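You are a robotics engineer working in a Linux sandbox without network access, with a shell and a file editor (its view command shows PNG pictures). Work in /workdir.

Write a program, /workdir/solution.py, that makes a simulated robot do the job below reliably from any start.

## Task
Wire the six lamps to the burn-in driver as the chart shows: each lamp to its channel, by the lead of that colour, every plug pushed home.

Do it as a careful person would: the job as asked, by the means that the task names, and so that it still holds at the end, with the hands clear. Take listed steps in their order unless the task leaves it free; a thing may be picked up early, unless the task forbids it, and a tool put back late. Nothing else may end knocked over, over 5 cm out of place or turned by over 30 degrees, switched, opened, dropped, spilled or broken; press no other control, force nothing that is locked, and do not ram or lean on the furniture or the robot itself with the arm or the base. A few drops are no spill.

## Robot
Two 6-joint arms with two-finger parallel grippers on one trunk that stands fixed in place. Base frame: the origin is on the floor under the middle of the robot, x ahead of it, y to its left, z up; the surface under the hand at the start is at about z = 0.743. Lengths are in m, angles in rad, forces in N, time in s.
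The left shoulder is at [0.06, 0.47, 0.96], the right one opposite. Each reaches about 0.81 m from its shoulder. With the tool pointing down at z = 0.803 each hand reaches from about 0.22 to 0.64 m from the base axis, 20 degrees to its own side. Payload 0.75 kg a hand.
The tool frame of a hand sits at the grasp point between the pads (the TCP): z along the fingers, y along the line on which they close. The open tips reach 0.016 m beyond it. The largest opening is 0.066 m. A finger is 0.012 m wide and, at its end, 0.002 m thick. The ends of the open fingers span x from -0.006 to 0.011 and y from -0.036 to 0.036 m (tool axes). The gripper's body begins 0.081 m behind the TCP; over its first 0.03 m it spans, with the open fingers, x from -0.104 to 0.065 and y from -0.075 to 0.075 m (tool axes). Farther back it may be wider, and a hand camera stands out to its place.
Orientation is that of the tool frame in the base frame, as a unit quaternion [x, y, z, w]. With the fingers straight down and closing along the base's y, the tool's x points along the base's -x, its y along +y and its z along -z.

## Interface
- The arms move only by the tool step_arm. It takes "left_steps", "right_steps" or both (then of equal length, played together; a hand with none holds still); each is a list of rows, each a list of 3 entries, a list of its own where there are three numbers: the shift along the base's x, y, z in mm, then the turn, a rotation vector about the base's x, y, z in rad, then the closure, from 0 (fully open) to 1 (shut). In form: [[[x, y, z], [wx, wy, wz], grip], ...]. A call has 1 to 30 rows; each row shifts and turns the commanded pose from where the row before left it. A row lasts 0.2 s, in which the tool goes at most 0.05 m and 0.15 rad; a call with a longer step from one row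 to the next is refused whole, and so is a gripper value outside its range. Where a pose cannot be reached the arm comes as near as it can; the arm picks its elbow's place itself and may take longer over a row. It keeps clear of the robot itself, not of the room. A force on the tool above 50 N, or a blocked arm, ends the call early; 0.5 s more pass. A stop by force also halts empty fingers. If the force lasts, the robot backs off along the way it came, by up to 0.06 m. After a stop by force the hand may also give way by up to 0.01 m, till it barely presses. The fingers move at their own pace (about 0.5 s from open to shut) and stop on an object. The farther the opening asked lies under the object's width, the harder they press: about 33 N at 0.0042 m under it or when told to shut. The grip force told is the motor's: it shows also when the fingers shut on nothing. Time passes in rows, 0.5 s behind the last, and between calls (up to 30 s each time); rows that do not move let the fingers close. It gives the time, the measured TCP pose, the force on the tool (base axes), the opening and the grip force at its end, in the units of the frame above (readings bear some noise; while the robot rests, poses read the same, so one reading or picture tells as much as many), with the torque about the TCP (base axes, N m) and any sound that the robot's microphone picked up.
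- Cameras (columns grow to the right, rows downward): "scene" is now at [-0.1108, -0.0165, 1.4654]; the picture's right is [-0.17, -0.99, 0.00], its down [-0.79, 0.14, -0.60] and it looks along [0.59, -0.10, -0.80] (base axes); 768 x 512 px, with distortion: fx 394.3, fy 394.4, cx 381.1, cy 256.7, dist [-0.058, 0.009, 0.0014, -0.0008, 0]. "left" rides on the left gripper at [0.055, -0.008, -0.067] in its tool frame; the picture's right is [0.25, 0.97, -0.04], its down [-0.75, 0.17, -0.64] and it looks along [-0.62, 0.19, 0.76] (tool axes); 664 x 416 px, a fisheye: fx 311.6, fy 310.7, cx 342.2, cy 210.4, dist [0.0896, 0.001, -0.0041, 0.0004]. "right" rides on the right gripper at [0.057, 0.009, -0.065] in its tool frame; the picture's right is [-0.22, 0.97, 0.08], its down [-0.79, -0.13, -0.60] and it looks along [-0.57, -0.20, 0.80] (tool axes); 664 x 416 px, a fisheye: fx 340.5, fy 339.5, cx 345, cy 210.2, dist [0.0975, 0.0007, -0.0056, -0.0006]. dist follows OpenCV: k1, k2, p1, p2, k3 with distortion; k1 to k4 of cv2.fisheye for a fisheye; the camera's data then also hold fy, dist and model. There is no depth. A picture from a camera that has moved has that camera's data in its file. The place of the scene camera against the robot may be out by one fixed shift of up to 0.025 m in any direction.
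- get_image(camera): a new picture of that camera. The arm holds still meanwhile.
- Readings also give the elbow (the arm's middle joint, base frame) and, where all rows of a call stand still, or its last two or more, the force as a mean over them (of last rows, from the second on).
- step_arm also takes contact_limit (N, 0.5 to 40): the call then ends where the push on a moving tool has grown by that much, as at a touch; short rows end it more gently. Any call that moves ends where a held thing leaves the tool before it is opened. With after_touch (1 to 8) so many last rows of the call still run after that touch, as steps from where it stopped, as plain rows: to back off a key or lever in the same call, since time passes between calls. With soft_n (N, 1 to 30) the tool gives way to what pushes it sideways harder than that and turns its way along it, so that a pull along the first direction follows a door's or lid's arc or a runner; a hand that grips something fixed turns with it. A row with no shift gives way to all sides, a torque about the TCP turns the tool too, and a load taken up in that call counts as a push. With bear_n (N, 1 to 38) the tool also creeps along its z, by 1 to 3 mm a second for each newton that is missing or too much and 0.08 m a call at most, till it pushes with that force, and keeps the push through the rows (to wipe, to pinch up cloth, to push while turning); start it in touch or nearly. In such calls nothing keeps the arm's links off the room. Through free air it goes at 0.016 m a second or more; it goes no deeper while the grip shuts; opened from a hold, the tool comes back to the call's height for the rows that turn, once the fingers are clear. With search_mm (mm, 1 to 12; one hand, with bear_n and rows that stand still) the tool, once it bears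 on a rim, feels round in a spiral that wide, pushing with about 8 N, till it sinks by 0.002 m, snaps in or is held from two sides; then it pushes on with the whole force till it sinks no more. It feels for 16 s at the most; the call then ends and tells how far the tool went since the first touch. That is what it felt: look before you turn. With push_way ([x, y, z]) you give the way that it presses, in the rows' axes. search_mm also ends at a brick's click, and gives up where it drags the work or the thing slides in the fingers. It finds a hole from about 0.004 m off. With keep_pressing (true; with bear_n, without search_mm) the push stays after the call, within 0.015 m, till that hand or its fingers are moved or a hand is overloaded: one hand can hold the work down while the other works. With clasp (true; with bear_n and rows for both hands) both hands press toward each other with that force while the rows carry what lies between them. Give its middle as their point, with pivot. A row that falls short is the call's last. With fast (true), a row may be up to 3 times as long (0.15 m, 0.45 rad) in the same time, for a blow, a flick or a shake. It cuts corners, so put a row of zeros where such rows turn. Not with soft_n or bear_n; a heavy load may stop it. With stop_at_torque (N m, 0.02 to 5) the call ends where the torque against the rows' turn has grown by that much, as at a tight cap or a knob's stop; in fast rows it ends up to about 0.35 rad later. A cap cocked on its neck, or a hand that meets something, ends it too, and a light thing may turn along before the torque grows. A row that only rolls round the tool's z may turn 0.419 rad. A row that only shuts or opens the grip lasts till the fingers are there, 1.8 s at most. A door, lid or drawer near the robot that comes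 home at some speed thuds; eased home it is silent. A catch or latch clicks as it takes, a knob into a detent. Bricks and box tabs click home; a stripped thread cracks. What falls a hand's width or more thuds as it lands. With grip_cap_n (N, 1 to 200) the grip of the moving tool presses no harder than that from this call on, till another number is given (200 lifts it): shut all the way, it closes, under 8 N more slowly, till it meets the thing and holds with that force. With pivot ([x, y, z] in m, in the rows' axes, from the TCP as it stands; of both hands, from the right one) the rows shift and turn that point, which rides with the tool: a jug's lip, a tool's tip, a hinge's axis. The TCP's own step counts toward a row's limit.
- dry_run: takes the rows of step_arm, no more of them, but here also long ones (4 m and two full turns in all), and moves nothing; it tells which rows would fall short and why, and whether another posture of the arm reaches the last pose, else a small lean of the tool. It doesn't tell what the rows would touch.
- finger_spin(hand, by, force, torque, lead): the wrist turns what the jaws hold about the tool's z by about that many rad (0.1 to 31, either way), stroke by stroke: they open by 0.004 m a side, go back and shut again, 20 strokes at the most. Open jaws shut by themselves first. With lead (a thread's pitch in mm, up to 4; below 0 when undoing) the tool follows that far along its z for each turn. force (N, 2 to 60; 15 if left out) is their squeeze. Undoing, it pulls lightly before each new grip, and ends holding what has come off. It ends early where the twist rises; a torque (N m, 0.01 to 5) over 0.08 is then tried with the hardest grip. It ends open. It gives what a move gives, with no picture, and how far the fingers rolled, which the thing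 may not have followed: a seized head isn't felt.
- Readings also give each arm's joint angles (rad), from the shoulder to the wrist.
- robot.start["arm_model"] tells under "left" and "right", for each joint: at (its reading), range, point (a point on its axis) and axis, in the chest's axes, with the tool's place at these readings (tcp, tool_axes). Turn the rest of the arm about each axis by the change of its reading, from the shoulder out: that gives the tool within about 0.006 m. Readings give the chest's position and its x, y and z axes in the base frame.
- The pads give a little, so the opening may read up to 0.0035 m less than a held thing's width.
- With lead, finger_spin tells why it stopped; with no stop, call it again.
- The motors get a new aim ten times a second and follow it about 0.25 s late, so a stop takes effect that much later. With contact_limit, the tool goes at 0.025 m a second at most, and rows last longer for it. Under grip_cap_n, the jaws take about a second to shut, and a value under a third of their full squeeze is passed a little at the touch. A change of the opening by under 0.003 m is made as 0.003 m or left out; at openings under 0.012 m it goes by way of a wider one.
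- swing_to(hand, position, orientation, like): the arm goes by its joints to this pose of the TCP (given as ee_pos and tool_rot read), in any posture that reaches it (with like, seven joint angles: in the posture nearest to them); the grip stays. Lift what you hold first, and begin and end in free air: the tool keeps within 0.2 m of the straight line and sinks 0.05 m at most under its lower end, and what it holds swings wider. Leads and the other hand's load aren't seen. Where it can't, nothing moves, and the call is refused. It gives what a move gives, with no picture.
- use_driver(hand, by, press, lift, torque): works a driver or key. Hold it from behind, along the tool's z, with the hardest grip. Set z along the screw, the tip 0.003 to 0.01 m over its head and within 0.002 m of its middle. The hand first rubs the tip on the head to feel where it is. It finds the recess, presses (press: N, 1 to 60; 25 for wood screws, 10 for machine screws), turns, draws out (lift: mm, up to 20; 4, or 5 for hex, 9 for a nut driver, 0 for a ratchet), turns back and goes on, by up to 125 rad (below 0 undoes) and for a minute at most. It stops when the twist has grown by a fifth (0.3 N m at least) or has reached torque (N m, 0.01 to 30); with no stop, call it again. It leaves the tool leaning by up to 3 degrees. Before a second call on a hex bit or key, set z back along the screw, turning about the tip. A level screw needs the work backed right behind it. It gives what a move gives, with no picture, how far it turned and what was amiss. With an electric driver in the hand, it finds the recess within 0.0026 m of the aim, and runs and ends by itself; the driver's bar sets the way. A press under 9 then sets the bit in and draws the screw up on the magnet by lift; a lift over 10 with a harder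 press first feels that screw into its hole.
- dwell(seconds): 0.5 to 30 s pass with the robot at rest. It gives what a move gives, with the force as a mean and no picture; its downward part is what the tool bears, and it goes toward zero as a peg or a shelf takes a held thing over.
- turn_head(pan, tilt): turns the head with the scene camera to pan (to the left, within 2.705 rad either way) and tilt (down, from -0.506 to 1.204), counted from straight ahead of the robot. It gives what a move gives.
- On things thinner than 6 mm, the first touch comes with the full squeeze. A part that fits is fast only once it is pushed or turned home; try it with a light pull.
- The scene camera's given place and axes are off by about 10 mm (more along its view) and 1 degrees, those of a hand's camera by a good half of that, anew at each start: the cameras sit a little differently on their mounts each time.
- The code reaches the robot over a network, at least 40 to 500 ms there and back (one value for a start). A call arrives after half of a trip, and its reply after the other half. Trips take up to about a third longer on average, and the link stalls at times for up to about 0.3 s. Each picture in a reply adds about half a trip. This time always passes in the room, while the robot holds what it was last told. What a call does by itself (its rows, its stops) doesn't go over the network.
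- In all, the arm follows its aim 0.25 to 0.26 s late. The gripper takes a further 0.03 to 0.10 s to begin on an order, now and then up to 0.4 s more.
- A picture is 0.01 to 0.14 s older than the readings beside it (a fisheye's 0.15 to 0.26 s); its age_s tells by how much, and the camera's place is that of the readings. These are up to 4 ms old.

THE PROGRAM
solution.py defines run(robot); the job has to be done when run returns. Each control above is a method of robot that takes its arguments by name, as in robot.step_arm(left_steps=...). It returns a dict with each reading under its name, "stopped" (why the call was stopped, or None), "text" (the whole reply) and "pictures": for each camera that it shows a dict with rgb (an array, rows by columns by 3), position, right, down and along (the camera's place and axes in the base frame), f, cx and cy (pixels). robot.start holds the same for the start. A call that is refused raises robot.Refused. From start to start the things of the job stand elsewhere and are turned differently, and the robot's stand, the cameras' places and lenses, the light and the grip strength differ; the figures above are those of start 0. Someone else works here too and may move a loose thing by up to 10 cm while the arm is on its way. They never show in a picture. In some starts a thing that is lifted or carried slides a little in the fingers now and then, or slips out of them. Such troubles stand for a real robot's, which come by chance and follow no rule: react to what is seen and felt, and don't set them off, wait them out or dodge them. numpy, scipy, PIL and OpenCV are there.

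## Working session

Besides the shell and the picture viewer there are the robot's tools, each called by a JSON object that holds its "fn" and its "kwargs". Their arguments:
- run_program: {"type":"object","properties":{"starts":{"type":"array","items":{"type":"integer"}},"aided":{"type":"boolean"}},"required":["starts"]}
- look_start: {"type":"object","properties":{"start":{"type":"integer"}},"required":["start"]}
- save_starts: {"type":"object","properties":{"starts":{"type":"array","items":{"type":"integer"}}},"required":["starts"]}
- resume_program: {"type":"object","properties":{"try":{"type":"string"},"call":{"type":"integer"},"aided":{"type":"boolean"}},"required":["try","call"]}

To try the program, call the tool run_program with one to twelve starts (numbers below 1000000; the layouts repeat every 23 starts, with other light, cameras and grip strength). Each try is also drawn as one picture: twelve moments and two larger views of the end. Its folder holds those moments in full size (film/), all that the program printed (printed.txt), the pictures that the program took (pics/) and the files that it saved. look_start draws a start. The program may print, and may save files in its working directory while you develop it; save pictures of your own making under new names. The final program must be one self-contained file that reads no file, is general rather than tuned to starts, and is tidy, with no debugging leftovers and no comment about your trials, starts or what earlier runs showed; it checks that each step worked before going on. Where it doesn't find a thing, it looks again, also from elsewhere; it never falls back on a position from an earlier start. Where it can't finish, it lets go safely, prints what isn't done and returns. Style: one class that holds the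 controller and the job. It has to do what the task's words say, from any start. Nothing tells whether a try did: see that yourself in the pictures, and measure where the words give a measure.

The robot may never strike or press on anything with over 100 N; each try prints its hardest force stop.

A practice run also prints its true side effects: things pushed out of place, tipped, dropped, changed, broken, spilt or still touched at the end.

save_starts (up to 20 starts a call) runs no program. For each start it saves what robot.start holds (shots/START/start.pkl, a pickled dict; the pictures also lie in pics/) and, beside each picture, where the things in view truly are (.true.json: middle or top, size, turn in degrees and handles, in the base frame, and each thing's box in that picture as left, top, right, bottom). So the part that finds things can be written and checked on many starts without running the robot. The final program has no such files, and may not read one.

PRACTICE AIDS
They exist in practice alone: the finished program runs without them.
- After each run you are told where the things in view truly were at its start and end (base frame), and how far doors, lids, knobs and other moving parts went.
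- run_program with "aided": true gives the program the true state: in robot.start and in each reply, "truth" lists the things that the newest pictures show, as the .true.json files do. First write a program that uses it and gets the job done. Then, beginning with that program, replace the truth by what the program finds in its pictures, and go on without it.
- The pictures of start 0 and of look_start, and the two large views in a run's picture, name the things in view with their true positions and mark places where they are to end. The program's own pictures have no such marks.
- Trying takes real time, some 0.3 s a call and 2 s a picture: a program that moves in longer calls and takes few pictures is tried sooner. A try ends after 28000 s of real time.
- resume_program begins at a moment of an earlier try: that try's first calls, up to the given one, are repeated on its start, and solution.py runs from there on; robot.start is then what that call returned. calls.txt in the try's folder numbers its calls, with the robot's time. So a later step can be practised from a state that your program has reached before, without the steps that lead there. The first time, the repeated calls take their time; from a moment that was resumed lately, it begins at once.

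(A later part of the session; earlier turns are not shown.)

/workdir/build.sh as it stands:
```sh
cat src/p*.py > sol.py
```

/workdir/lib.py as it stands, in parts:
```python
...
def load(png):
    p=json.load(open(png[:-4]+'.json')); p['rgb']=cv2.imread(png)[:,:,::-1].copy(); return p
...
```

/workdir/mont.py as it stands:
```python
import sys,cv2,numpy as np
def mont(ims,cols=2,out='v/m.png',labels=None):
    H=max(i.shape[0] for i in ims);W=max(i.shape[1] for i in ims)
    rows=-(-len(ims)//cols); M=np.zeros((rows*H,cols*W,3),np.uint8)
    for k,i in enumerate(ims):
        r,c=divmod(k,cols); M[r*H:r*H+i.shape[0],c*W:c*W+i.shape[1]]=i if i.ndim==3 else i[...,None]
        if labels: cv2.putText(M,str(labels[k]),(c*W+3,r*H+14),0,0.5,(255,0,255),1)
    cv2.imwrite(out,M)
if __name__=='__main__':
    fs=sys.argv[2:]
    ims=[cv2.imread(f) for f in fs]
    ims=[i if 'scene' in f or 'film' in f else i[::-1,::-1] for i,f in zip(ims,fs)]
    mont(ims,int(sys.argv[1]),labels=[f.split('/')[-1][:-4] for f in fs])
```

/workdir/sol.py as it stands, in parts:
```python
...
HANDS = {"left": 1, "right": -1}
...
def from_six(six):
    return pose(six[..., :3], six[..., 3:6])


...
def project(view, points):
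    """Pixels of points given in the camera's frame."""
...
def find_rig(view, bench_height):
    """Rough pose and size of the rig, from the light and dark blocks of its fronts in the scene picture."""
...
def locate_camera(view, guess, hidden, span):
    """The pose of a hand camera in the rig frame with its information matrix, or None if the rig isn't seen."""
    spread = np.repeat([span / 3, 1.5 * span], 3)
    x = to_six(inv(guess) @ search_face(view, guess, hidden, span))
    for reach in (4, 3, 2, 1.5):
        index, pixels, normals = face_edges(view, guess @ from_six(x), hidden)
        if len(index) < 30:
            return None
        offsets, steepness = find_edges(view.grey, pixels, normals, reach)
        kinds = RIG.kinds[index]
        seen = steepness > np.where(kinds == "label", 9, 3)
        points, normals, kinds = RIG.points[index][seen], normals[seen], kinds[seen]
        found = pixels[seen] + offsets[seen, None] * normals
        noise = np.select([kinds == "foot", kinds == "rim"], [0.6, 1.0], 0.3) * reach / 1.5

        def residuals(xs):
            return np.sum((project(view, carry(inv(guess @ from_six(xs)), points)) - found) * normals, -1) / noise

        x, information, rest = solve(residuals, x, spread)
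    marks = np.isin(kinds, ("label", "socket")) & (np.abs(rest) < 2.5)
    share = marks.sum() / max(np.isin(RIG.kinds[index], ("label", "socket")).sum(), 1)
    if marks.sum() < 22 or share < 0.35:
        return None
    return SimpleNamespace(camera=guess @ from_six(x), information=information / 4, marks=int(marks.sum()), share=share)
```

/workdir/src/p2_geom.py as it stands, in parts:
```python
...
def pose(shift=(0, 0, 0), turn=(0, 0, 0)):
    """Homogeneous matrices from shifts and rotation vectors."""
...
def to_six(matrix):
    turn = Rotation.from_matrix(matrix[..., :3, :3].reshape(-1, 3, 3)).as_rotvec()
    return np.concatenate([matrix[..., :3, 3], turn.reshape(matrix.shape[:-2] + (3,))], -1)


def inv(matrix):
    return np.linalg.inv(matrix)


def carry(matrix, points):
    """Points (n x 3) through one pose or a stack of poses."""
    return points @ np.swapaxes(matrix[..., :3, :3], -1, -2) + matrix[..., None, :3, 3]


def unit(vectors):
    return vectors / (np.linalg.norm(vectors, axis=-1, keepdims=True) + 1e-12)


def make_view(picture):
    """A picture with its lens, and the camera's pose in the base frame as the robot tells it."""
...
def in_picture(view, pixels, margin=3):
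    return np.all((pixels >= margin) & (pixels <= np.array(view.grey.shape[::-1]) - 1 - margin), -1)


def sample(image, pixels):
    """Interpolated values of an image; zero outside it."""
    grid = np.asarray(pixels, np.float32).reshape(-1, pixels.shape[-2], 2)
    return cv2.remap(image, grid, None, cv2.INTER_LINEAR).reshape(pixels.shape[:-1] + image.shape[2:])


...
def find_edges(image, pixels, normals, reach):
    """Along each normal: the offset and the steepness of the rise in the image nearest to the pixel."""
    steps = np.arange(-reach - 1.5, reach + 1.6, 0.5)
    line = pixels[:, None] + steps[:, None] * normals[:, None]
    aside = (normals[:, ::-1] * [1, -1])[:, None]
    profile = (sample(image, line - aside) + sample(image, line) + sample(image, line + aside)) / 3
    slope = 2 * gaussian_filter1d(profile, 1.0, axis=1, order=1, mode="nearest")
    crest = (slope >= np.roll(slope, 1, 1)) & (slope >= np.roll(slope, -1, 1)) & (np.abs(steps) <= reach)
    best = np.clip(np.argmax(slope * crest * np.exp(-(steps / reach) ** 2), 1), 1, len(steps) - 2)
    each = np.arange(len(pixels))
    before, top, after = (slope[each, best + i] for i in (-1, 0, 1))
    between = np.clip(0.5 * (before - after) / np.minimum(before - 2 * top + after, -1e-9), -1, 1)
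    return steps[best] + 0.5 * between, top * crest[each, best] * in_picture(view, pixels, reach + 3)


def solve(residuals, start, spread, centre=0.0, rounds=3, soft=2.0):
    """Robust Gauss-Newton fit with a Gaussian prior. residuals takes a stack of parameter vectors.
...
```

View /workdir/v/m.png

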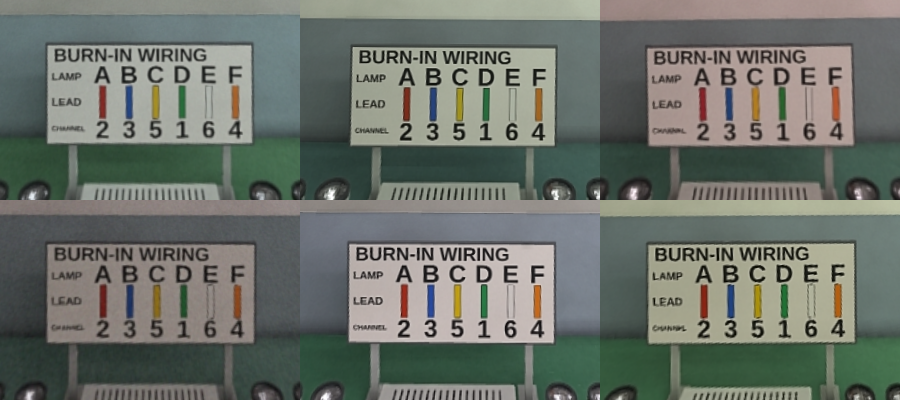

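```bash
cd /workdir; sed -i 's/ \* in_picture(view, pixels, reach + 3)//' src/p2_geom.py; cat > src/p4_arm.py <<'EOF'


# ---------------------------------------------------------------- the arms

JOINTS = [0, 1, 3, 4, 5, 6]


def make_chain(start, hand):
    """The joint axes and the tool's pose of one arm in the base frame."""
    model = start["arm_model"][hand]
    chest = pose(start["chest position"], Rotation.from_matrix(np.array(start["chest axes"], float).T).as_rotvec())
    tool = pose(model["tcp"], Rotation.from_matrix(np.array(model["tool_axes"], float).T).as_rotvec())
    return SimpleNamespace(at=np.array(model["at"])[JOINTS], limits=np.array(model["range"])[JOINTS], tool=chest @ tool,
                           points=carry(chest, np.array(model["point"])[JOINTS]),
                           axes=unit(np.array(model["axis"])[JOINTS]) @ chest[:3, :3].T)


def link_moves(chain, joints):
    """How each link has moved from the chain's reference posture."""
    turns = pose(turn=chain.axes * (joints - chain.at)[..., None])
    turns[..., :3, 3] = chain.points - (turns[..., :3, :3] @ chain.points[..., None])[..., 0]
    for i in range(1, 6):
        turns[..., i, :, :] = turns[..., i - 1, :, :] @ turns[..., i, :, :]
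    return turns


def forward(chain, joints):
    return link_moves(chain, joints)[..., 5, :, :] @ chain.tool


def gravity_levers(chain, joints):
    """For each joint, the lever of the hand's weight about it."""
    moves = link_moves(chain, joints)
    points = (moves[..., :3, :3] @ chain.points[..., None])[..., 0] + moves[..., :3, 3]
    axes = (moves[..., :3, :3] @ chain.axes[..., None])[..., 0]
    return -np.cross(axes, points[..., 5:, :] - points)[..., 2]


def inverse(model, target, joints):
    """Joint angles near the given ones at which model(joints) is the target, or None."""
    joints = np.array(joints, float)
    probes = np.vstack([np.zeros(6), 1e-5 * np.eye(6)])
    for _ in range(40):
        errors = to_six(inv(target) @ model(joints + probes)) * [1, 1, 1, 0.2, 0.2, 0.2]
        if np.abs(errors[0]).max() < 1e-5:
            return joints
        slopes = (errors[1:] - errors[0]) / 1e-5
        step = np.linalg.solve(slopes @ slopes.T + 1e-6 * np.eye(6), slopes @ errors[0])
        joints -= step * min(1, 0.4 / np.abs(step).max())
    return None
EOF
sh build.sh; cat > t2.py <<'EOF'
from sol import *
import pickle,json,time,sys
np.set_printoptions(precision=3,suppress=True,linewidth=170)
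for st in (0,23):
    L=pickle.load(open(f'runs/005_start{st}/log.pkl','rb'))
    ch={h:make_chain(L[0][2],h) for h in HANDS}; out=[]; corr={h:np.eye(4) for h in HANDS}
    for e in L:
        if e[0]!='pic': continue
        h=e[1]; v=make_view(e[2]['pictures'][h]); s=e[3]
        if h=='scene': sc,r=find_rig(v,0.743); print(r); continue
        T=pose(s[h+'_ee_pos'],Rotation.from_quat(s[h+'_tool_rot']).as_rotvec())
        q=inverse(lambda q:forward(ch[h],q),T,np.array(s[h+'_joint angles'])[JOINTS])
        g=inv(pose(r[:3],[0,0,r[3]]))@v.told; g[:3,3]/=r[4]; t=time.time()
        f=locate_camera(v,g,np.zeros_like(v.grey),0.05)
        if f is None: print(h,'none'); continue
        if len(out)<10 or h=='right': print(h,g[:3,3],((f.camera-g)[:3,3]*1000).round(1),np.degrees(to_six(f.camera@inv(g))[3:]).round(1),f.marks,round(f.share,2),np.sqrt(np.diag(np.linalg.inv(f.information)))*1000,round(time.time()-t,1))
        out.append((h,q,T,v.told,f))
    pickle.dump((ch,r,out),open(f'reg{st}.pkl','wb'))
EOF
python3 t2.py
```

```text
[ 0.548 -0.013  0.781  0.     0.986]
left [-0.233  0.315  0.184] [ -3.   13.5 -12.7] [ 3.3 -1.6 -2.8] 216 0.83 [0.668 1.218 0.702 4.311 2.592 1.093] 0.5
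left [-0.164  0.333  0.104] [ -1.4  15.7 -12.1] [ 3.  -1.5 -3.6] 123 0.54 [0.448 0.705 0.443 3.759 2.749 0.983] 0.4
left [-0.142  0.254  0.063] [ -0.9  13.5 -15.2] [ 3.3 -3.2 -2.5] 115 0.5 [0.63  0.77  0.273 4.814 4.472 1.637] 0.5
left [-0.171  0.173  0.091] [  2.3  15.1 -13.2] [ 3.2 -2.2 -3.1] 157 0.38 [0.206 0.575 0.104 3.029 0.909 0.573] 0.6
left [-0.141  0.096  0.061] [  3.3  16.3 -14.2] [ 3.2 -2.8 -3.1] 198 0.45 [0.193 0.382 0.1   2.641 1.045 0.419] 0.6
left [-0.141  0.026  0.059] [  4.3  15.1 -16.8] [ 3.2 -3.5 -3. ] 260 0.56 [0.192 0.328 0.115 2.424 1.227 0.285] 0.6
left [-0.21   0.031  0.082] [  3.    6.6 -21.4] [ 3.4 -4.3 -0.8] 204 0.39 [0.422 1.089 0.303 5.06  1.871 1.312] 0.7
left [-0.27   0.109  0.151] [  3.1  14.5 -15.4] [ 2.9 -2.7 -3. ] 266 0.45 [0.535 1.163 0.172 3.876 1.536 0.852] 0.6
left none
left none
left none
left none
left none
left [-0.152  0.103  0.064] [  3.5  16.6 -14.9] [ 3.2 -2.8 -3.1] 207 0.43 [0.21  0.457 0.116 2.953 1.051 0.474] 0.6
left none
left none
left none
left none
left none
left [-0.152  0.088  0.062] [  3.5  15.9 -14.9] [ 3.1 -3.1 -3.2] 172 0.36 [0.221 0.483 0.126 3.102 1.177 0.486] 0.6
left none
left none
left none
left none
left none
left none
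left none
left none
left none
left none
left none
left none
left none
left none
left none
left none
left none
left none
left none
left none
right [-0.234 -0.288  0.181] [  9.1   9.7 -13.1] [ 2.9 -0.5 -3.1] 278 0.92 [0.423 0.821 0.316 2.949 1.589 0.747] 0.5
right [-0.164 -0.306  0.1  ] [ 11.4  10.5 -12.5] [ 2.8 -1.1 -3.2] 197 0.91 [0.368 0.474 0.184 2.685 2.052 0.771] 0.4
right [-0.142 -0.227  0.058] [  9.2  11.3 -12.8] [ 2.9 -1.3 -3.2] 141 0.65 [0.403 0.439 0.134 3.05  2.766 0.995] 0.5
right [-0.172 -0.146  0.087] [  7.3  11.2 -12.4] [ 3.  -0.6 -3.2] 231 0.58 [0.168 0.464 0.103 2.517 0.873 0.563] 0.6
right none
right [-0.142  0.001  0.055] [  4.7  12.5 -10.3] [ 3.   0.5 -2.8] 193 0.67 [0.367 0.408 0.167 2.927 2.555 0.759] 0.6
right [-0.212 -0.006  0.076] [  3.   10.6 -16. ] [ 3.1 -1.2 -3.1] 302 0.59 [0.221 0.912 0.293 4.267 1.037 1.026] 0.6
right [-0.269 -0.084  0.145] [  3.7   9.5 -14.5] [ 3.  -0.3 -3.1] 244 0.43 [0.34  1.101 0.182 3.663 1.144 0.824] 0.7
[ 0.535 -0.031  0.781  0.     0.986]
left [-0.214  0.327  0.185] [ -6.6  -6.5 -15.2] [ 2.9 -2.  -2.1] 187 0.7 [0.609 1.115 0.558 4.104 2.33  0.935] 0.5
left [-0.146  0.346  0.104] [ -4.7  -4.  -14.7] [ 2.4 -1.7 -2.9] 114 0.5 [0.573 0.584 0.335 3.353 3.509 0.98 ] 0.4
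left [-0.122  0.266  0.063] [ -3.3  -4.1 -15.1] [ 2.6 -2.5 -2.7] 122 0.52 [0.31  0.399 0.145 2.938 2.325 0.774] 0.5
left none
left [-0.119  0.107  0.062] [ -0.   -3.7 -15.4] [ 2.7 -2.6 -2.4] 147 0.36 [0.178 0.276 0.098 2.19  1.278 0.423] 0.6
left [-0.121  0.038  0.061] [  0.2  -5.8 -17.9] [ 2.6 -3.1 -2. ] 205 0.55 [0.262 0.266 0.127 2.268 1.934 0.685] 0.6
left [-0.193  0.044  0.078] [  0.8  -3.7 -19.2] [ 2.4 -3.5 -2.1] 231 0.45 [0.357 0.829 0.31  4.302 1.695 1.006] 0.7
left none
left none
left none
left none
left none
left none
left none
left none
left none
left none
left none
left none
left none
left none
left none
left none
left none
left none
left none
left none
left none
left none
left none
left none
left none
left none
left none
left none
left [-0.117  0.106  0.071] [ -0.2  -3.7 -14.6] [ 2.7 -2.4 -2.3] 156 0.37 [0.15  0.274 0.081 2.109 0.973 0.383] 0.6
left [-0.119  0.108  0.068] [  0.6  -3.9 -14.6] [ 2.6 -2.5 -2.3] 151 0.37 [0.16  0.283 0.083 2.148 1.065 0.456] 0.6
left none
left none
left none
left none
left none
left none
left none
left none
left none
left none
left none
left none
left [-0.133  0.108  0.066] [ -0.5  -4.3 -16.2] [ 2.6 -2.9 -2.3] 164 0.37 [0.15  0.371 0.119 2.604 0.871 0.388] 0.6
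left [-0.133  0.109  0.066] [ -0.3  -4.3 -16.2] [ 2.6 -2.8 -2.3] 188 0.43 [0.232 0.319 0.111 2.293 1.039 0.348] 0.7
right [-0.211 -0.261  0.188] [-15.4  -1.   -4.9] [ 2.2 -1.1 -1.9] 329 0.84 [0.405 0.812 0.303 2.886 1.367 0.571] 0.6
right [-0.141 -0.28   0.106] [-13.2  -0.7  -4.2] [ 2.1 -1.4 -1.9] 208 0.87 [0.245 0.414 0.137 2.284 1.29  0.47 ] 0.5
right [-0.119 -0.201  0.066] [-14.5   2.6  -5.5] [ 1.9 -1.9 -2.8] 162 0.56 [0.311 0.438 0.146 2.973 2.089 0.754] 0.6
right none
right [-0.117 -0.042  0.065] [-18.7  -0.3  -1.5] [ 2.2 -0.4 -1.8] 279 0.56 [0.143 0.283 0.066 1.877 0.965 0.324] 0.6
right [-0.117  0.026  0.065] [-19.5  -1.4   1.9] [ 2.2  0.4 -1.8] 292 0.69 [0.19  0.302 0.081 1.981 1.308 0.296] 0.6
right [-0.19   0.022  0.083] [-21.5  -1.   -6.6] [ 2.3 -1.3 -1.7] 272 0.55 [0.301 0.862 0.202 3.831 1.476 0.598] 0.7
right [-0.248 -0.056  0.155] [-19.9  -1.7  -4.7] [ 2.2 -0.3 -1.8] 300 0.51 [0.374 1.119 0.176 3.622 1.249 0.639] 0.7
```

```bash
cd /workdir; sed -i 's/share < 0.35/share < 0.15/' sol.py; python3 t2.py | grep -c none; cat > t3.py <<'EOF'
from sol import *
import pickle
np.set_printoptions(precision=2,suppress=True,linewidth=190)
for st in (0,23):
    ch,r,out=pickle.load(open(f'reg{st}.pkl','rb'))
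    D={}
    for h in HANDS:
        o=[e for e in out if e[0]==h]
        M=from_six(np.mean([to_six(inv(e[2])@e[3]) for e in o],0))
        D[h]=(np.array([e[1] for e in o]),M,np.array([e[4].camera for e in o]),np.array([np.linalg.cholesky(inv(inv(e[4].information)+np.diag([0.0005**2]*3+[0.003**2]*3))).T for e in o]))
    def err(x,h):
        k=5+18*list(HANDS).index(h); q,M,C,W=D[h]; a=x[:,None,k:k+18]
        T=inv(pose(x[:,:3],x[:,3:4]*[0,0,1]))[:,None]@forward(ch[h],q+a[...,:6]+a[...,6:12]*gravity_levers(ch[h],q))@from_six(a[...,12:])@M
        T[...,:3,3]/=x[:,4,None,None]
        return to_six(inv(C)@T),T
    def res(x): return np.concatenate([(D[h][3]@err(x,h)[0][...,None]).reshape(len(x),-1) for h in HANDS],1)
    c=np.r_[r,np.zeros(36)]
    x,I,rr=solve(res,c,np.r_[0.03,0.03,0.01,0.02,0.05,np.tile(np.r_[[0.02]*6,[0.05]*6,[0.005]*3,[0.05]*3],2)],c,rounds=10)
    sd=np.sqrt(np.diag(inv(I+np.diag(np.r_[0.03,0.03,0.01,0.02,0.05,np.tile(np.r_[[0.02]*6,[0.05]*6,[0.005]*3,[0.05]*3],2)]**-2))))
    print(st,x[:5]*1000,sd[:5]*1000,'rms',rr.std())
    for i,h in enumerate(HANDS):
        a=x[5+18*i:23+18*i]; print(h,'off deg',np.degrees(a[:6]),'sag',a[6:12]*100,'E',a[12:15]*1000,np.degrees(a[15:]))
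        T=err(x[None],h)[1][0]; C=D[h][2]; M=D[h][1]
        dp=((C@inv(M))[:,:3,3]-(T@inv(M))[:,:3,3])*1000; dw=np.degrees(to_six(C@inv(T))[:,3:])
        for k in range(len(T)):
            if st==0 and (k<30): print('  ',k,dp[k],dw[k],np.sign(np.round((D[h][0][k]-D[h][0][k-1])*300)).astype(int))
        print('  sd',dp.std(0),dw.std(0))
EOF
python3 t3.py
```

```text
3
0 [547.46 -20.36 795.56 -14.34 987.48] [3.79 3.48 2.19 6.35 1.91] rms 6.808131473550611
left off deg [-0.41 -0.55 -1.28 -1.13  1.32 -0.65] sag [ 0.    1.03  5.52  2.42 -0.28  0.  ] E [-1.54  0.64  0.58] [ 0.   -2.13  4.09]
   0 [-0.48 -0.24  0.96] [0.15 0.57 0.58] [-1 -1  1  1 -1 -1]
   1 [0.94 0.07 1.11] [-0.13  0.69 -0.14] [-1  1 -1 -1 -1 -1]
   2 [-0.6  -0.88 -0.03] [ 0.04 -0.73  0.95] [ 1  1 -1 -1  1  1]
   3 [0.49 0.05 0.09] [0.02 0.5  0.18] [ 1  1 -1  1  1  1]
   4 [0.64 0.35 0.62] [-0.07  0.21 -0.  ] [ 1  1 -1  1  1 -1]
   5 [ 0.23 -0.56  0.15] [-0.08  0.23 -0.52] [ 1  1 -1  1 -1 -1]
   6 [-0.92 -4.69 -4.95] [ 0.33 -1.77  2.35] [ 1 -1  1 -1  1  1]
   7 [-0.38  1.17 -1.68] [-0.11  0.18  0.16] [ 1 -1  1 -1 -1  1]
   8 [-1.77 -3.06  3.03] [1.26 1.59 2.77] [-1  1 -1  1 -1 -1]
   9 [-1.37 -3.47  1.98] [1.47 0.07 2.36] [-1  0  1  0 -1 -1]
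   10 [-1.71 -2.1   0.91] [ 0.77 -0.45  1.72] [-1  0  1 -1 -1 -1]
   11 [-1.32 -0.61 -0.31] [ 0.68 -0.52  1.4 ] [ 0  0 -1  0  1  0]
   12 [ 0.75  0.84 -0.49] [0.   0.17 0.08] [ 1  0 -1  1  1  0]
   13 [-1.34 -2.31  1.23] [1.52 0.22 2.44] [ 1  0 -1  0  1  0]
   14 [-1.76 -2.83  1.54] [ 1.66 -0.03  2.55] [ 1  1 -1  0  1  1]
   15 [-0.93 -0.57  0.62] [ 0.63 -0.12  0.94] [ 1  1 -1  0  1  1]
   16 [-2.05 -1.53  0.13] [ 1.   -0.73  1.43] [ 1  1 -1  1  1  0]
   17 [-1.55 -2.08  0.86] [ 1.05 -0.48  1.74] [ 0  1  1  0 -1  0]
   18 [0.58 0.2  0.08] [-0.04 -0.11 -0.09] [-1  0  1  0 -1  0]
   19 [ 1.02 -0.73  0.99] [-0.27 -0.2  -0.12] [-1  0  1  0 -1  0]
   20 [ 0.95  0.2  -0.93] [-0.01 -0.05  0.08] [ 0 -1  0  1  1 -1]
   21 [-0.57 -1.99 -0.21] [ 0.96 -0.08  1.87] [ 0 -1  1  0  1 -1]
   22 [0.57 0.04 0.26] [0.04 0.03 0.03] [ 0 -1  0  1  1 -1]
   23 [0.55 0.48 0.03] [-0.04  0.1   0.01] [ 0  0 -1 -1  0  0]
   24 [-0.9  -2.15  0.93] [1.   0.06 1.72] [ 0  0  0 -1 -1  1]
   25 [-0.47 -1.9   0.94] [0.96 0.05 1.65] [ 0  0  0 -1 -1  1]
   26 [1.42 0.33 0.66] [-0.14  0.8  -0.47] [ 0  0  1 -1 -1  1]
   27 [-0.06 -0.56  1.11] [ 0.26 -0.01  0.51] [ 0  1  1 -1 -1  1]
   28 [0.65 0.29 0.42] [-0.06 -0.07 -0.03] [ 0  1 -1  0 -1  1]
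   29 [0.87 0.06 0.12] [ 0.04  0.04 -0.  ] [ 0  0  1  1  1 -1]
  sd [1.5  7.03 1.88] [0.68 1.01 1.42]
right off deg [-0.14 -0.57 -1.    0.98 -0.26  0.5 ] sag [ 0.    0.24  3.37  1.21 -2.24  0.  ] E [-0.77 -2.02  4.19] [-0.02 -0.4   3.13]
   0 [0.02 0.1  0.14] [-0.04  0.32 -0.06] [-1 -1  1  1 -1 -1]
   1 [ 0.48 -0.13  0.42] [0.09 0.11 0.05] [-1  1 -1 -1 -1 -1]
   2 [-0.1  -0.08  0.56] [ 0.03 -0.34  0.08] [ 1  1 -1 -1  1  1]
   3 [-0.19  0.17  0.03] [-0.07  0.06 -0.06] [ 1  1 -1  1  1  1]
   4 [ 2.39 -4.55 -1.83] [-0.38 -2.03  4.04] [ 1  1 -1  1  1 -1]
   5 [-0.33  0.49  0.08] [ 0.06 -0.23  0.19] [ 1  1 -1  1 -1  0]
   6 [-0.29  0.07 -3.06] [ 0.06 -1.   -0.17] [ 1 -1  1 -1  1  1]
   7 [-0.88 -0.2  -1.75] [ 0.   -0.01 -0.07] [ 1 -1  1 -1 -1  1]
  sd [0.92 1.54 1.26] [0.14 0.72 1.34]
23 [549.75 -13.21 791.9   -0.78 990.11] [3.63 3.38 2.11 6.33 1.69] rms 0.8441168681688489
left off deg [-1.06 -0.69 -0.61 -1.06  1.34 -0.52] sag [ 0.    1.12  2.33  0.71 -1.33  0.  ] E [-5.55  2.18  8.03] [ 0.2  -2.16  3.27]
  sd [0.38 0.27 0.63] [0.07 0.24 0.14]
right off deg [ 0.68 -0.51 -0.86  1.11 -0.65  0.3 ] sag [0.   0.23 1.86 0.26 0.72 0.  ] E [ 0.42  5.91 -1.51] [ 0.48 -0.39  1.86]
  sd [0.52 0.81 0.83] [0.23 0.39 0.44]
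```

```bash
cd /workdir; cat > dev.py <<'EOF'
from sol import *
import pickle,json,time,sys,glob
from mont import mont
np.set_printoptions(precision=3,suppress=True,linewidth=190)
def toolpose(s,h): return pose(s[h+'_ee_pos'],Rotation.from_quat(s[h+'_tool_rot']).as_rotvec())
def u8(rgb,g=1): return np.ascontiguousarray((255*(np.clip(rgb,0,255)/255)**g).astype(np.uint8)[...,::-1])
def zoom(v,c,w,h,k,g=1,pts=(),flip=True):
    c=np.round(c).astype(int); im=cv2.getRectSubPix(u8(v.rgb,g),(2*w+1,2*h+1),(float(c[0]),float(c[1]))); im=cv2.resize(im,None,fx=k,fy=k,interpolation=cv2.INTER_CUBIC)
    for P,col in pts:
        for p in np.reshape(P,(-1,2)):
            q=(p-c+[w,h]+0.5)*k-0.5; cv2.circle(im,(int(round(q[0])),int(round(q[1]))),1 if k>1.5 else 0,col,-1)
    return np.ascontiguousarray(im[::-1,::-1]) if flip else im
def rays(v,uv):
    K=np.array([[v.focal[0],0,v.centre[0]],[0,v.focal[1],v.centre[1]],[0,0,1]]); n=cv2.fisheye.undistortPoints(np.array(uv,float).reshape(-1,1,2),K,v.dist[:4]).reshape(-1,2)
    return unit(np.c_[n,np.ones(len(n))])
EOF
python3 - <<'EOF'
from dev import *
L=pickle.load(open('runs/005_start23/log.pkl','rb')); P=[e for e in L if e[0]=='pic' and e[1]!='scene']
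L0=pickle.load(open('runs/003_start0/log.pkl','rb'))
ims=[]
for e in (P[-2],[e for e in P if e[1]=='left'][-4],('pic',)+L0[-2],P[-6]):
    h=e[1]; v=make_view(e[2]['pictures'][h]); M=inv(toolpose(e[3],h))@v.told; o=e[3][h+'_opening']/2
    p=project(v,carry(inv(M),np.array([[x,y,z] for x,z in ((-0.006,0.016),(0.006,0.016),(0,0.016),(0,0),(0,-0.02)) for y in (-o,o)])))
    ims.append(zoom(v,(332,208),331,207,1.4,0.5,[(p,(0,0,255)),(p+0.7,(0,0,255)),(p+[0.7,0],(0,0,255)),(p+[0,0.7],(0,0,255))]))
mont(ims,2)
EOF
```

```text
(no output)
```

View /workdir/v/m.png

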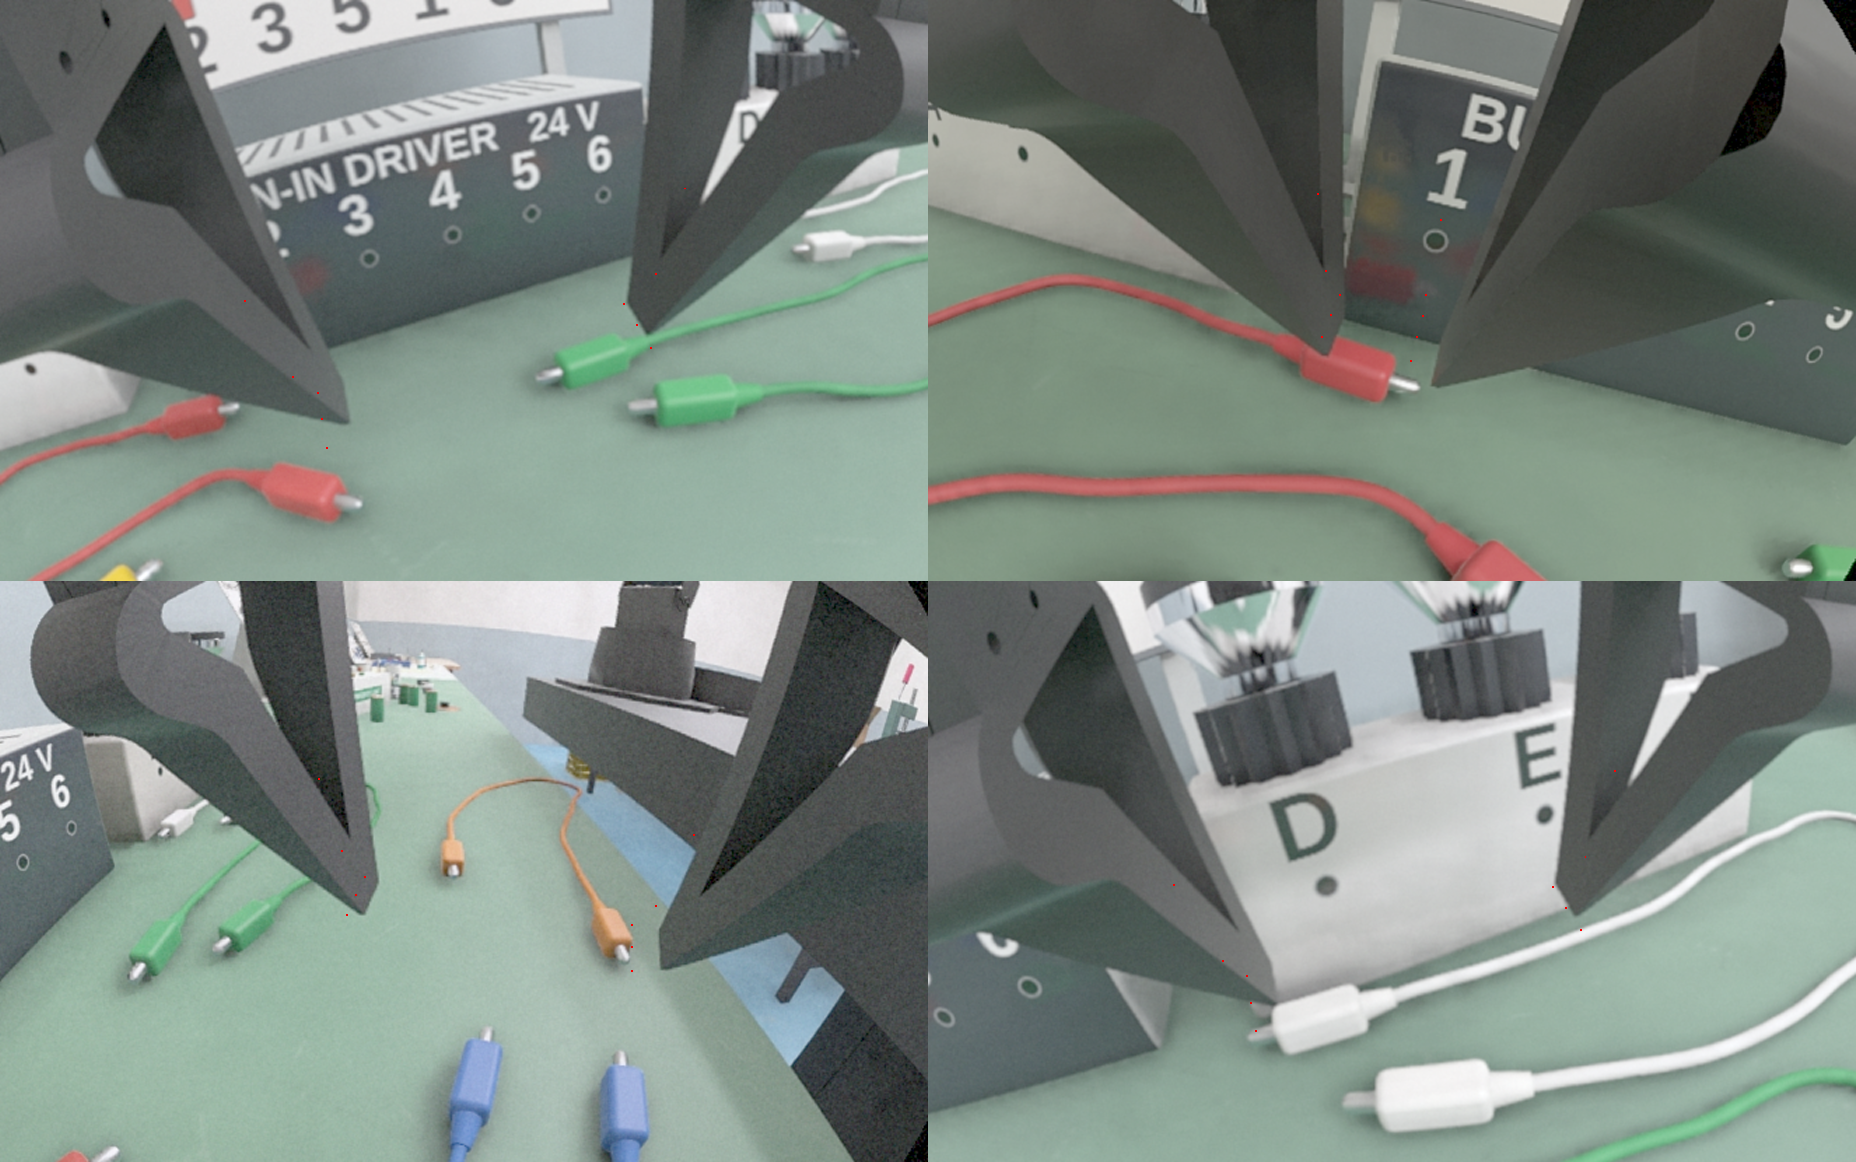

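```bash
cd /workdir; cat >> src/p2_geom.py <<'EOF'


def silhouette(view, placed, vertices, spacing=3.0):
    """The outline of a convex solid posed in the camera's frame: its own points, their pixels and outward normals."""
    local = carry(placed, vertices)
    ahead = unit(unit(local).mean(0))
    across = np.linalg.svd(ahead[None])[2][1:]
    flat = local @ across.T / np.maximum(local @ ahead, 1e-3)[:, None]
    hull = cv2.convexHull(np.float32(1000 * flat), returnPoints=False)[:, 0]
    corners = vertices[np.r_[hull, hull[0]]]
    run = np.r_[0, np.cumsum(np.linalg.norm(np.diff(project(view, carry(placed, corners)), axis=0), axis=1))]
    at = np.linspace(0, run[-1], max(int(run[-1] / spacing), 8), endpoint=False)
    points = np.stack([np.interp(at, run, column) for column in corners.T], 1)
    pixels = project(view, carry(placed, points))
    normals = unit(np.roll(pixels, -1, 0) - np.roll(pixels, 1, 0))[:, ::-1] * [1, -1]
    return points, pixels, normals * np.sign(np.sum(normals * (pixels - pixels.mean(0))))


def cover(view, placed, solids, grow=0):
    """A picture that is one where the solids are, and so many pixels round them."""
    mask = np.zeros(view.grey.shape, np.float32)
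    for solid in solids:
        outline = [np.int32(np.round(silhouette(view, placed, solid)[1]))]
        cv2.fillPoly(mask, outline, 1)
        if grow:
            cv2.polylines(mask, outline, True, 1, 2 * grow)
    return mask
EOF
sh build.sh; cat > t4.py <<'EOF'
from dev import *
data=[]
for i in list(range(25))+[46]:
    s=pickle.load(open(f'shots/{i}/start.pkl','rb'))
    for h in HANDS:
        v=make_view(s['pictures'][h]); vs=[(v,s[h+'_opening'])]
        if i in (0,23):
            P=[e for e in pickle.load(open(f'runs/005_start{i}/log.pkl','rb')) if e[0]=='pic' and e[1]==h]
            vs+=[(make_view(e[2]['pictures'][h]),e[3][h+'_opening']) for e in (P[:3]+P[-6:-2] if h=='left' else P[:3])]
        for v,o in vs: v.g=cv2.GaussianBlur(v.rgb[...,1],(0,0),0.7)
        data.append([i,h,inv(toolpose(s,h))@v.told if len(vs)==1 else inv(toolpose(s,h))@vs[0][0].told,vs,np.zeros(6)])
def verts(m,o,sg):
    ar,af,g,th,b,c,d,e,g2=m
    return np.array([[ar,g,16],[af,g,16],[ar,g+th,16],[af,g+th,16],[b,g2,-25],[c,g2,-25],[d,e,-25]])/1000*[1,sg,1]+[0,sg*o/2,0]
m=np.array([4,-4,0.3,1.2,-12,12,10,24,0.3])
def outline(v,o,M,m):
    out=[]
    for sg in (1,-1):
        V=verts(m,o,sg); P,px,n=silhouette(v,inv(M),V); k=(P[:,2]>-0.022)&in_picture(v,px,8); P=P[k]
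        # barycentric weights on the nearest edge
        W=np.zeros((len(P),len(V))); best=np.full(len(P),9.)
        for a in range(len(V)):
            for b in range(a):
                t=np.clip((P-V[a])@(V[b]-V[a])/np.sum((V[b]-V[a])**2),0,1); d=np.linalg.norm(V[a]+t[:,None]*(V[b]-V[a])-P,axis=1); u=d<best
                best[u]=d[u]; W[u]=0; W[u,a]=1-t[u]; W[u,b]=t[u]
        out.append((sg,W,P,px[k],n[k]))
    return out
def search(d):
    v,o=d[3][0]; O=outline(v,o,d[2],m); P=np.vstack([e[2] for e in O]); n=np.vstack([e[4] for e in O]); k=P[:,2]>-0.005; P=P[k];n=n[k]
    g=cv2.GaussianBlur(v.g,(0,0),2); G=np.stack([cv2.Sobel(g,5,1,0),cv2.Sobel(g,5,0,1)],-1); G/=np.sqrt((G**2).sum(-1,keepdims=True)+400)
    S=np.mgrid[-14:15,-14:15,-16:17:2].reshape(3,-1).T/1000
    sc=(sample(G,project(v,carry(inv(d[2]),P)[None]-S[:,None]))*n).sum(-1); sc=(np.maximum(sc,0)**3).mean(1)
    d[4]=np.r_[S[sc.argmax()],0,0,0]
for it,reach in enumerate((14,10,8,6,8,5,3,2,2,2)):
    if it in (0,4):
        for d in data: search(d)
    H=np.diag([0.05]*len(m)); gr=np.zeros(len(m)); keep=[]; allr=[]
    for d in data:
        ob=[]
        for v,o in d[3]:
            for sg,W,P,px,n in outline(v,o,d[2]@from_six(d[4]),m):
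                off,st=find_edges(v.g,px,n,reach); k=st>4; ob.append((v,o,sg,W[k],(px+off[:,None]*n)[k],n[k]))
        def res(x,mm): return np.concatenate([((project(v,carry(inv(d[2]@from_six(x)),W@verts(mm,o,sg)))-f)*n).sum(1) for v,o,sg,W,f,n in ob])/(reach/4)
        r=res(d[4],m); Jx=np.array([(res(d[4]+e*1e-6,m)-r)/1e-6 for e in np.eye(6)]); Jm=np.array([(res(d[4],m+e*1e-3)-r)/1e-3 for e in np.eye(len(m))]); w=0.2/(1+r**2)
        Pr=np.diag(np.repeat([0.004,0.008],3)**-2.); A=inv((Jx*w)@Jx.T+Pr); B=(Jx*w)@Jm.T; bx=(Jx*w)@r+Pr@d[4]
        H+=(Jm*w)@Jm.T-B.T@A@B; gr+=(Jm*w)@r-B.T@A@bx; keep.append((A,B,bx)); allr.append(r*reach/4)
    dm=-np.linalg.solve(H,gr); m=m+dm
    for d,(A,B,bx) in zip(data,keep): d[4]=d[4]-A@(bx+B@dm)
    print(reach,m,np.median(abs(np.concatenate(allr))))
X=np.array([d[4] for d in data])*1000; print(X.mean(0),X.std(0),abs(X).max(0)); print(X[[0,1,46,47]]); print(np.sqrt(np.diag(keep[2][0]))*1000,np.sqrt(np.diag(keep[0][0]))*1000)
ims=[]
for d,j in ((data[46],-1),(data[47],-1),(data[6],0),(data[11],0)):
    v,o=d[3][j]; px=np.vstack([e[3] for e in outline(v,o,d[2]@from_six(d[4]),m)]); ims.append(zoom(v,(340,230),280,120,1.6,0.6,[(px,(0,0,255))]))
mont(ims,2)
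EOF
time python3 t4.py
```

```text
14 [  8.661  -0.835  -0.242   1.924 -12.851  12.002  16.537  20.463   1.955] 1.5854925177986368
10 [  8.931  -0.935  -0.237   1.837 -14.317  12.002  17.04   19.776   2.98 ] 0.43905142322166324
8 [  8.867  -1.033  -0.187   1.843 -15.105  12.002  17.011  19.724   3.481] 0.23543439805494826
6 [  8.775  -1.127  -0.126   1.857 -15.466  12.002  16.973  19.648   3.709] 0.17275176197284625
8 [  8.74   -1.196  -0.095   1.882 -15.657  12.002  16.905  19.863   3.816] 1.0089150029230471
5 [  8.717  -1.194  -0.088   1.856 -15.652  12.002  16.933  19.662   3.823] 0.1790862977504369
3 [  8.685  -1.216  -0.065   1.858 -15.703  12.002  16.967  19.499   3.865] 0.12345091253518306
2 [  8.671  -1.23   -0.05    1.852 -15.732  12.002  16.982  19.423   3.889] 0.10266982764000127
2 [  8.667  -1.236  -0.045   1.847 -15.74   12.002  16.989  19.387   3.896] 0.09360452368850403
2 [  8.664  -1.239  -0.043   1.848 -15.74   12.002  16.993  19.37    3.896] 0.09236387908453825
[ 0.827  0.183 -0.305 -0.287  0.712 -0.085] [3.52  3.24  6.667 6.548 5.673 6.147] [ 8.924  7.308 13.323 15.057 19.198 14.584]
[[  5.314  -2.623   2.053   1.855  -1.991   6.361]
 [ -3.156  -4.183   3.818  13.134 -19.198   8.096]
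 [  3.314   0.268  11.19   -4.871   4.332  -8.709]
 [  2.269  -4.553 -10.803   2.928  -3.007 -12.11 ]]
[0.358 0.179 0.12  2.167 3.582 0.803] [0.155 0.094 0.068 1.11  1.572 0.475]
real	0m13.201s
user	0m12.280s
sys	0m1.521s
```

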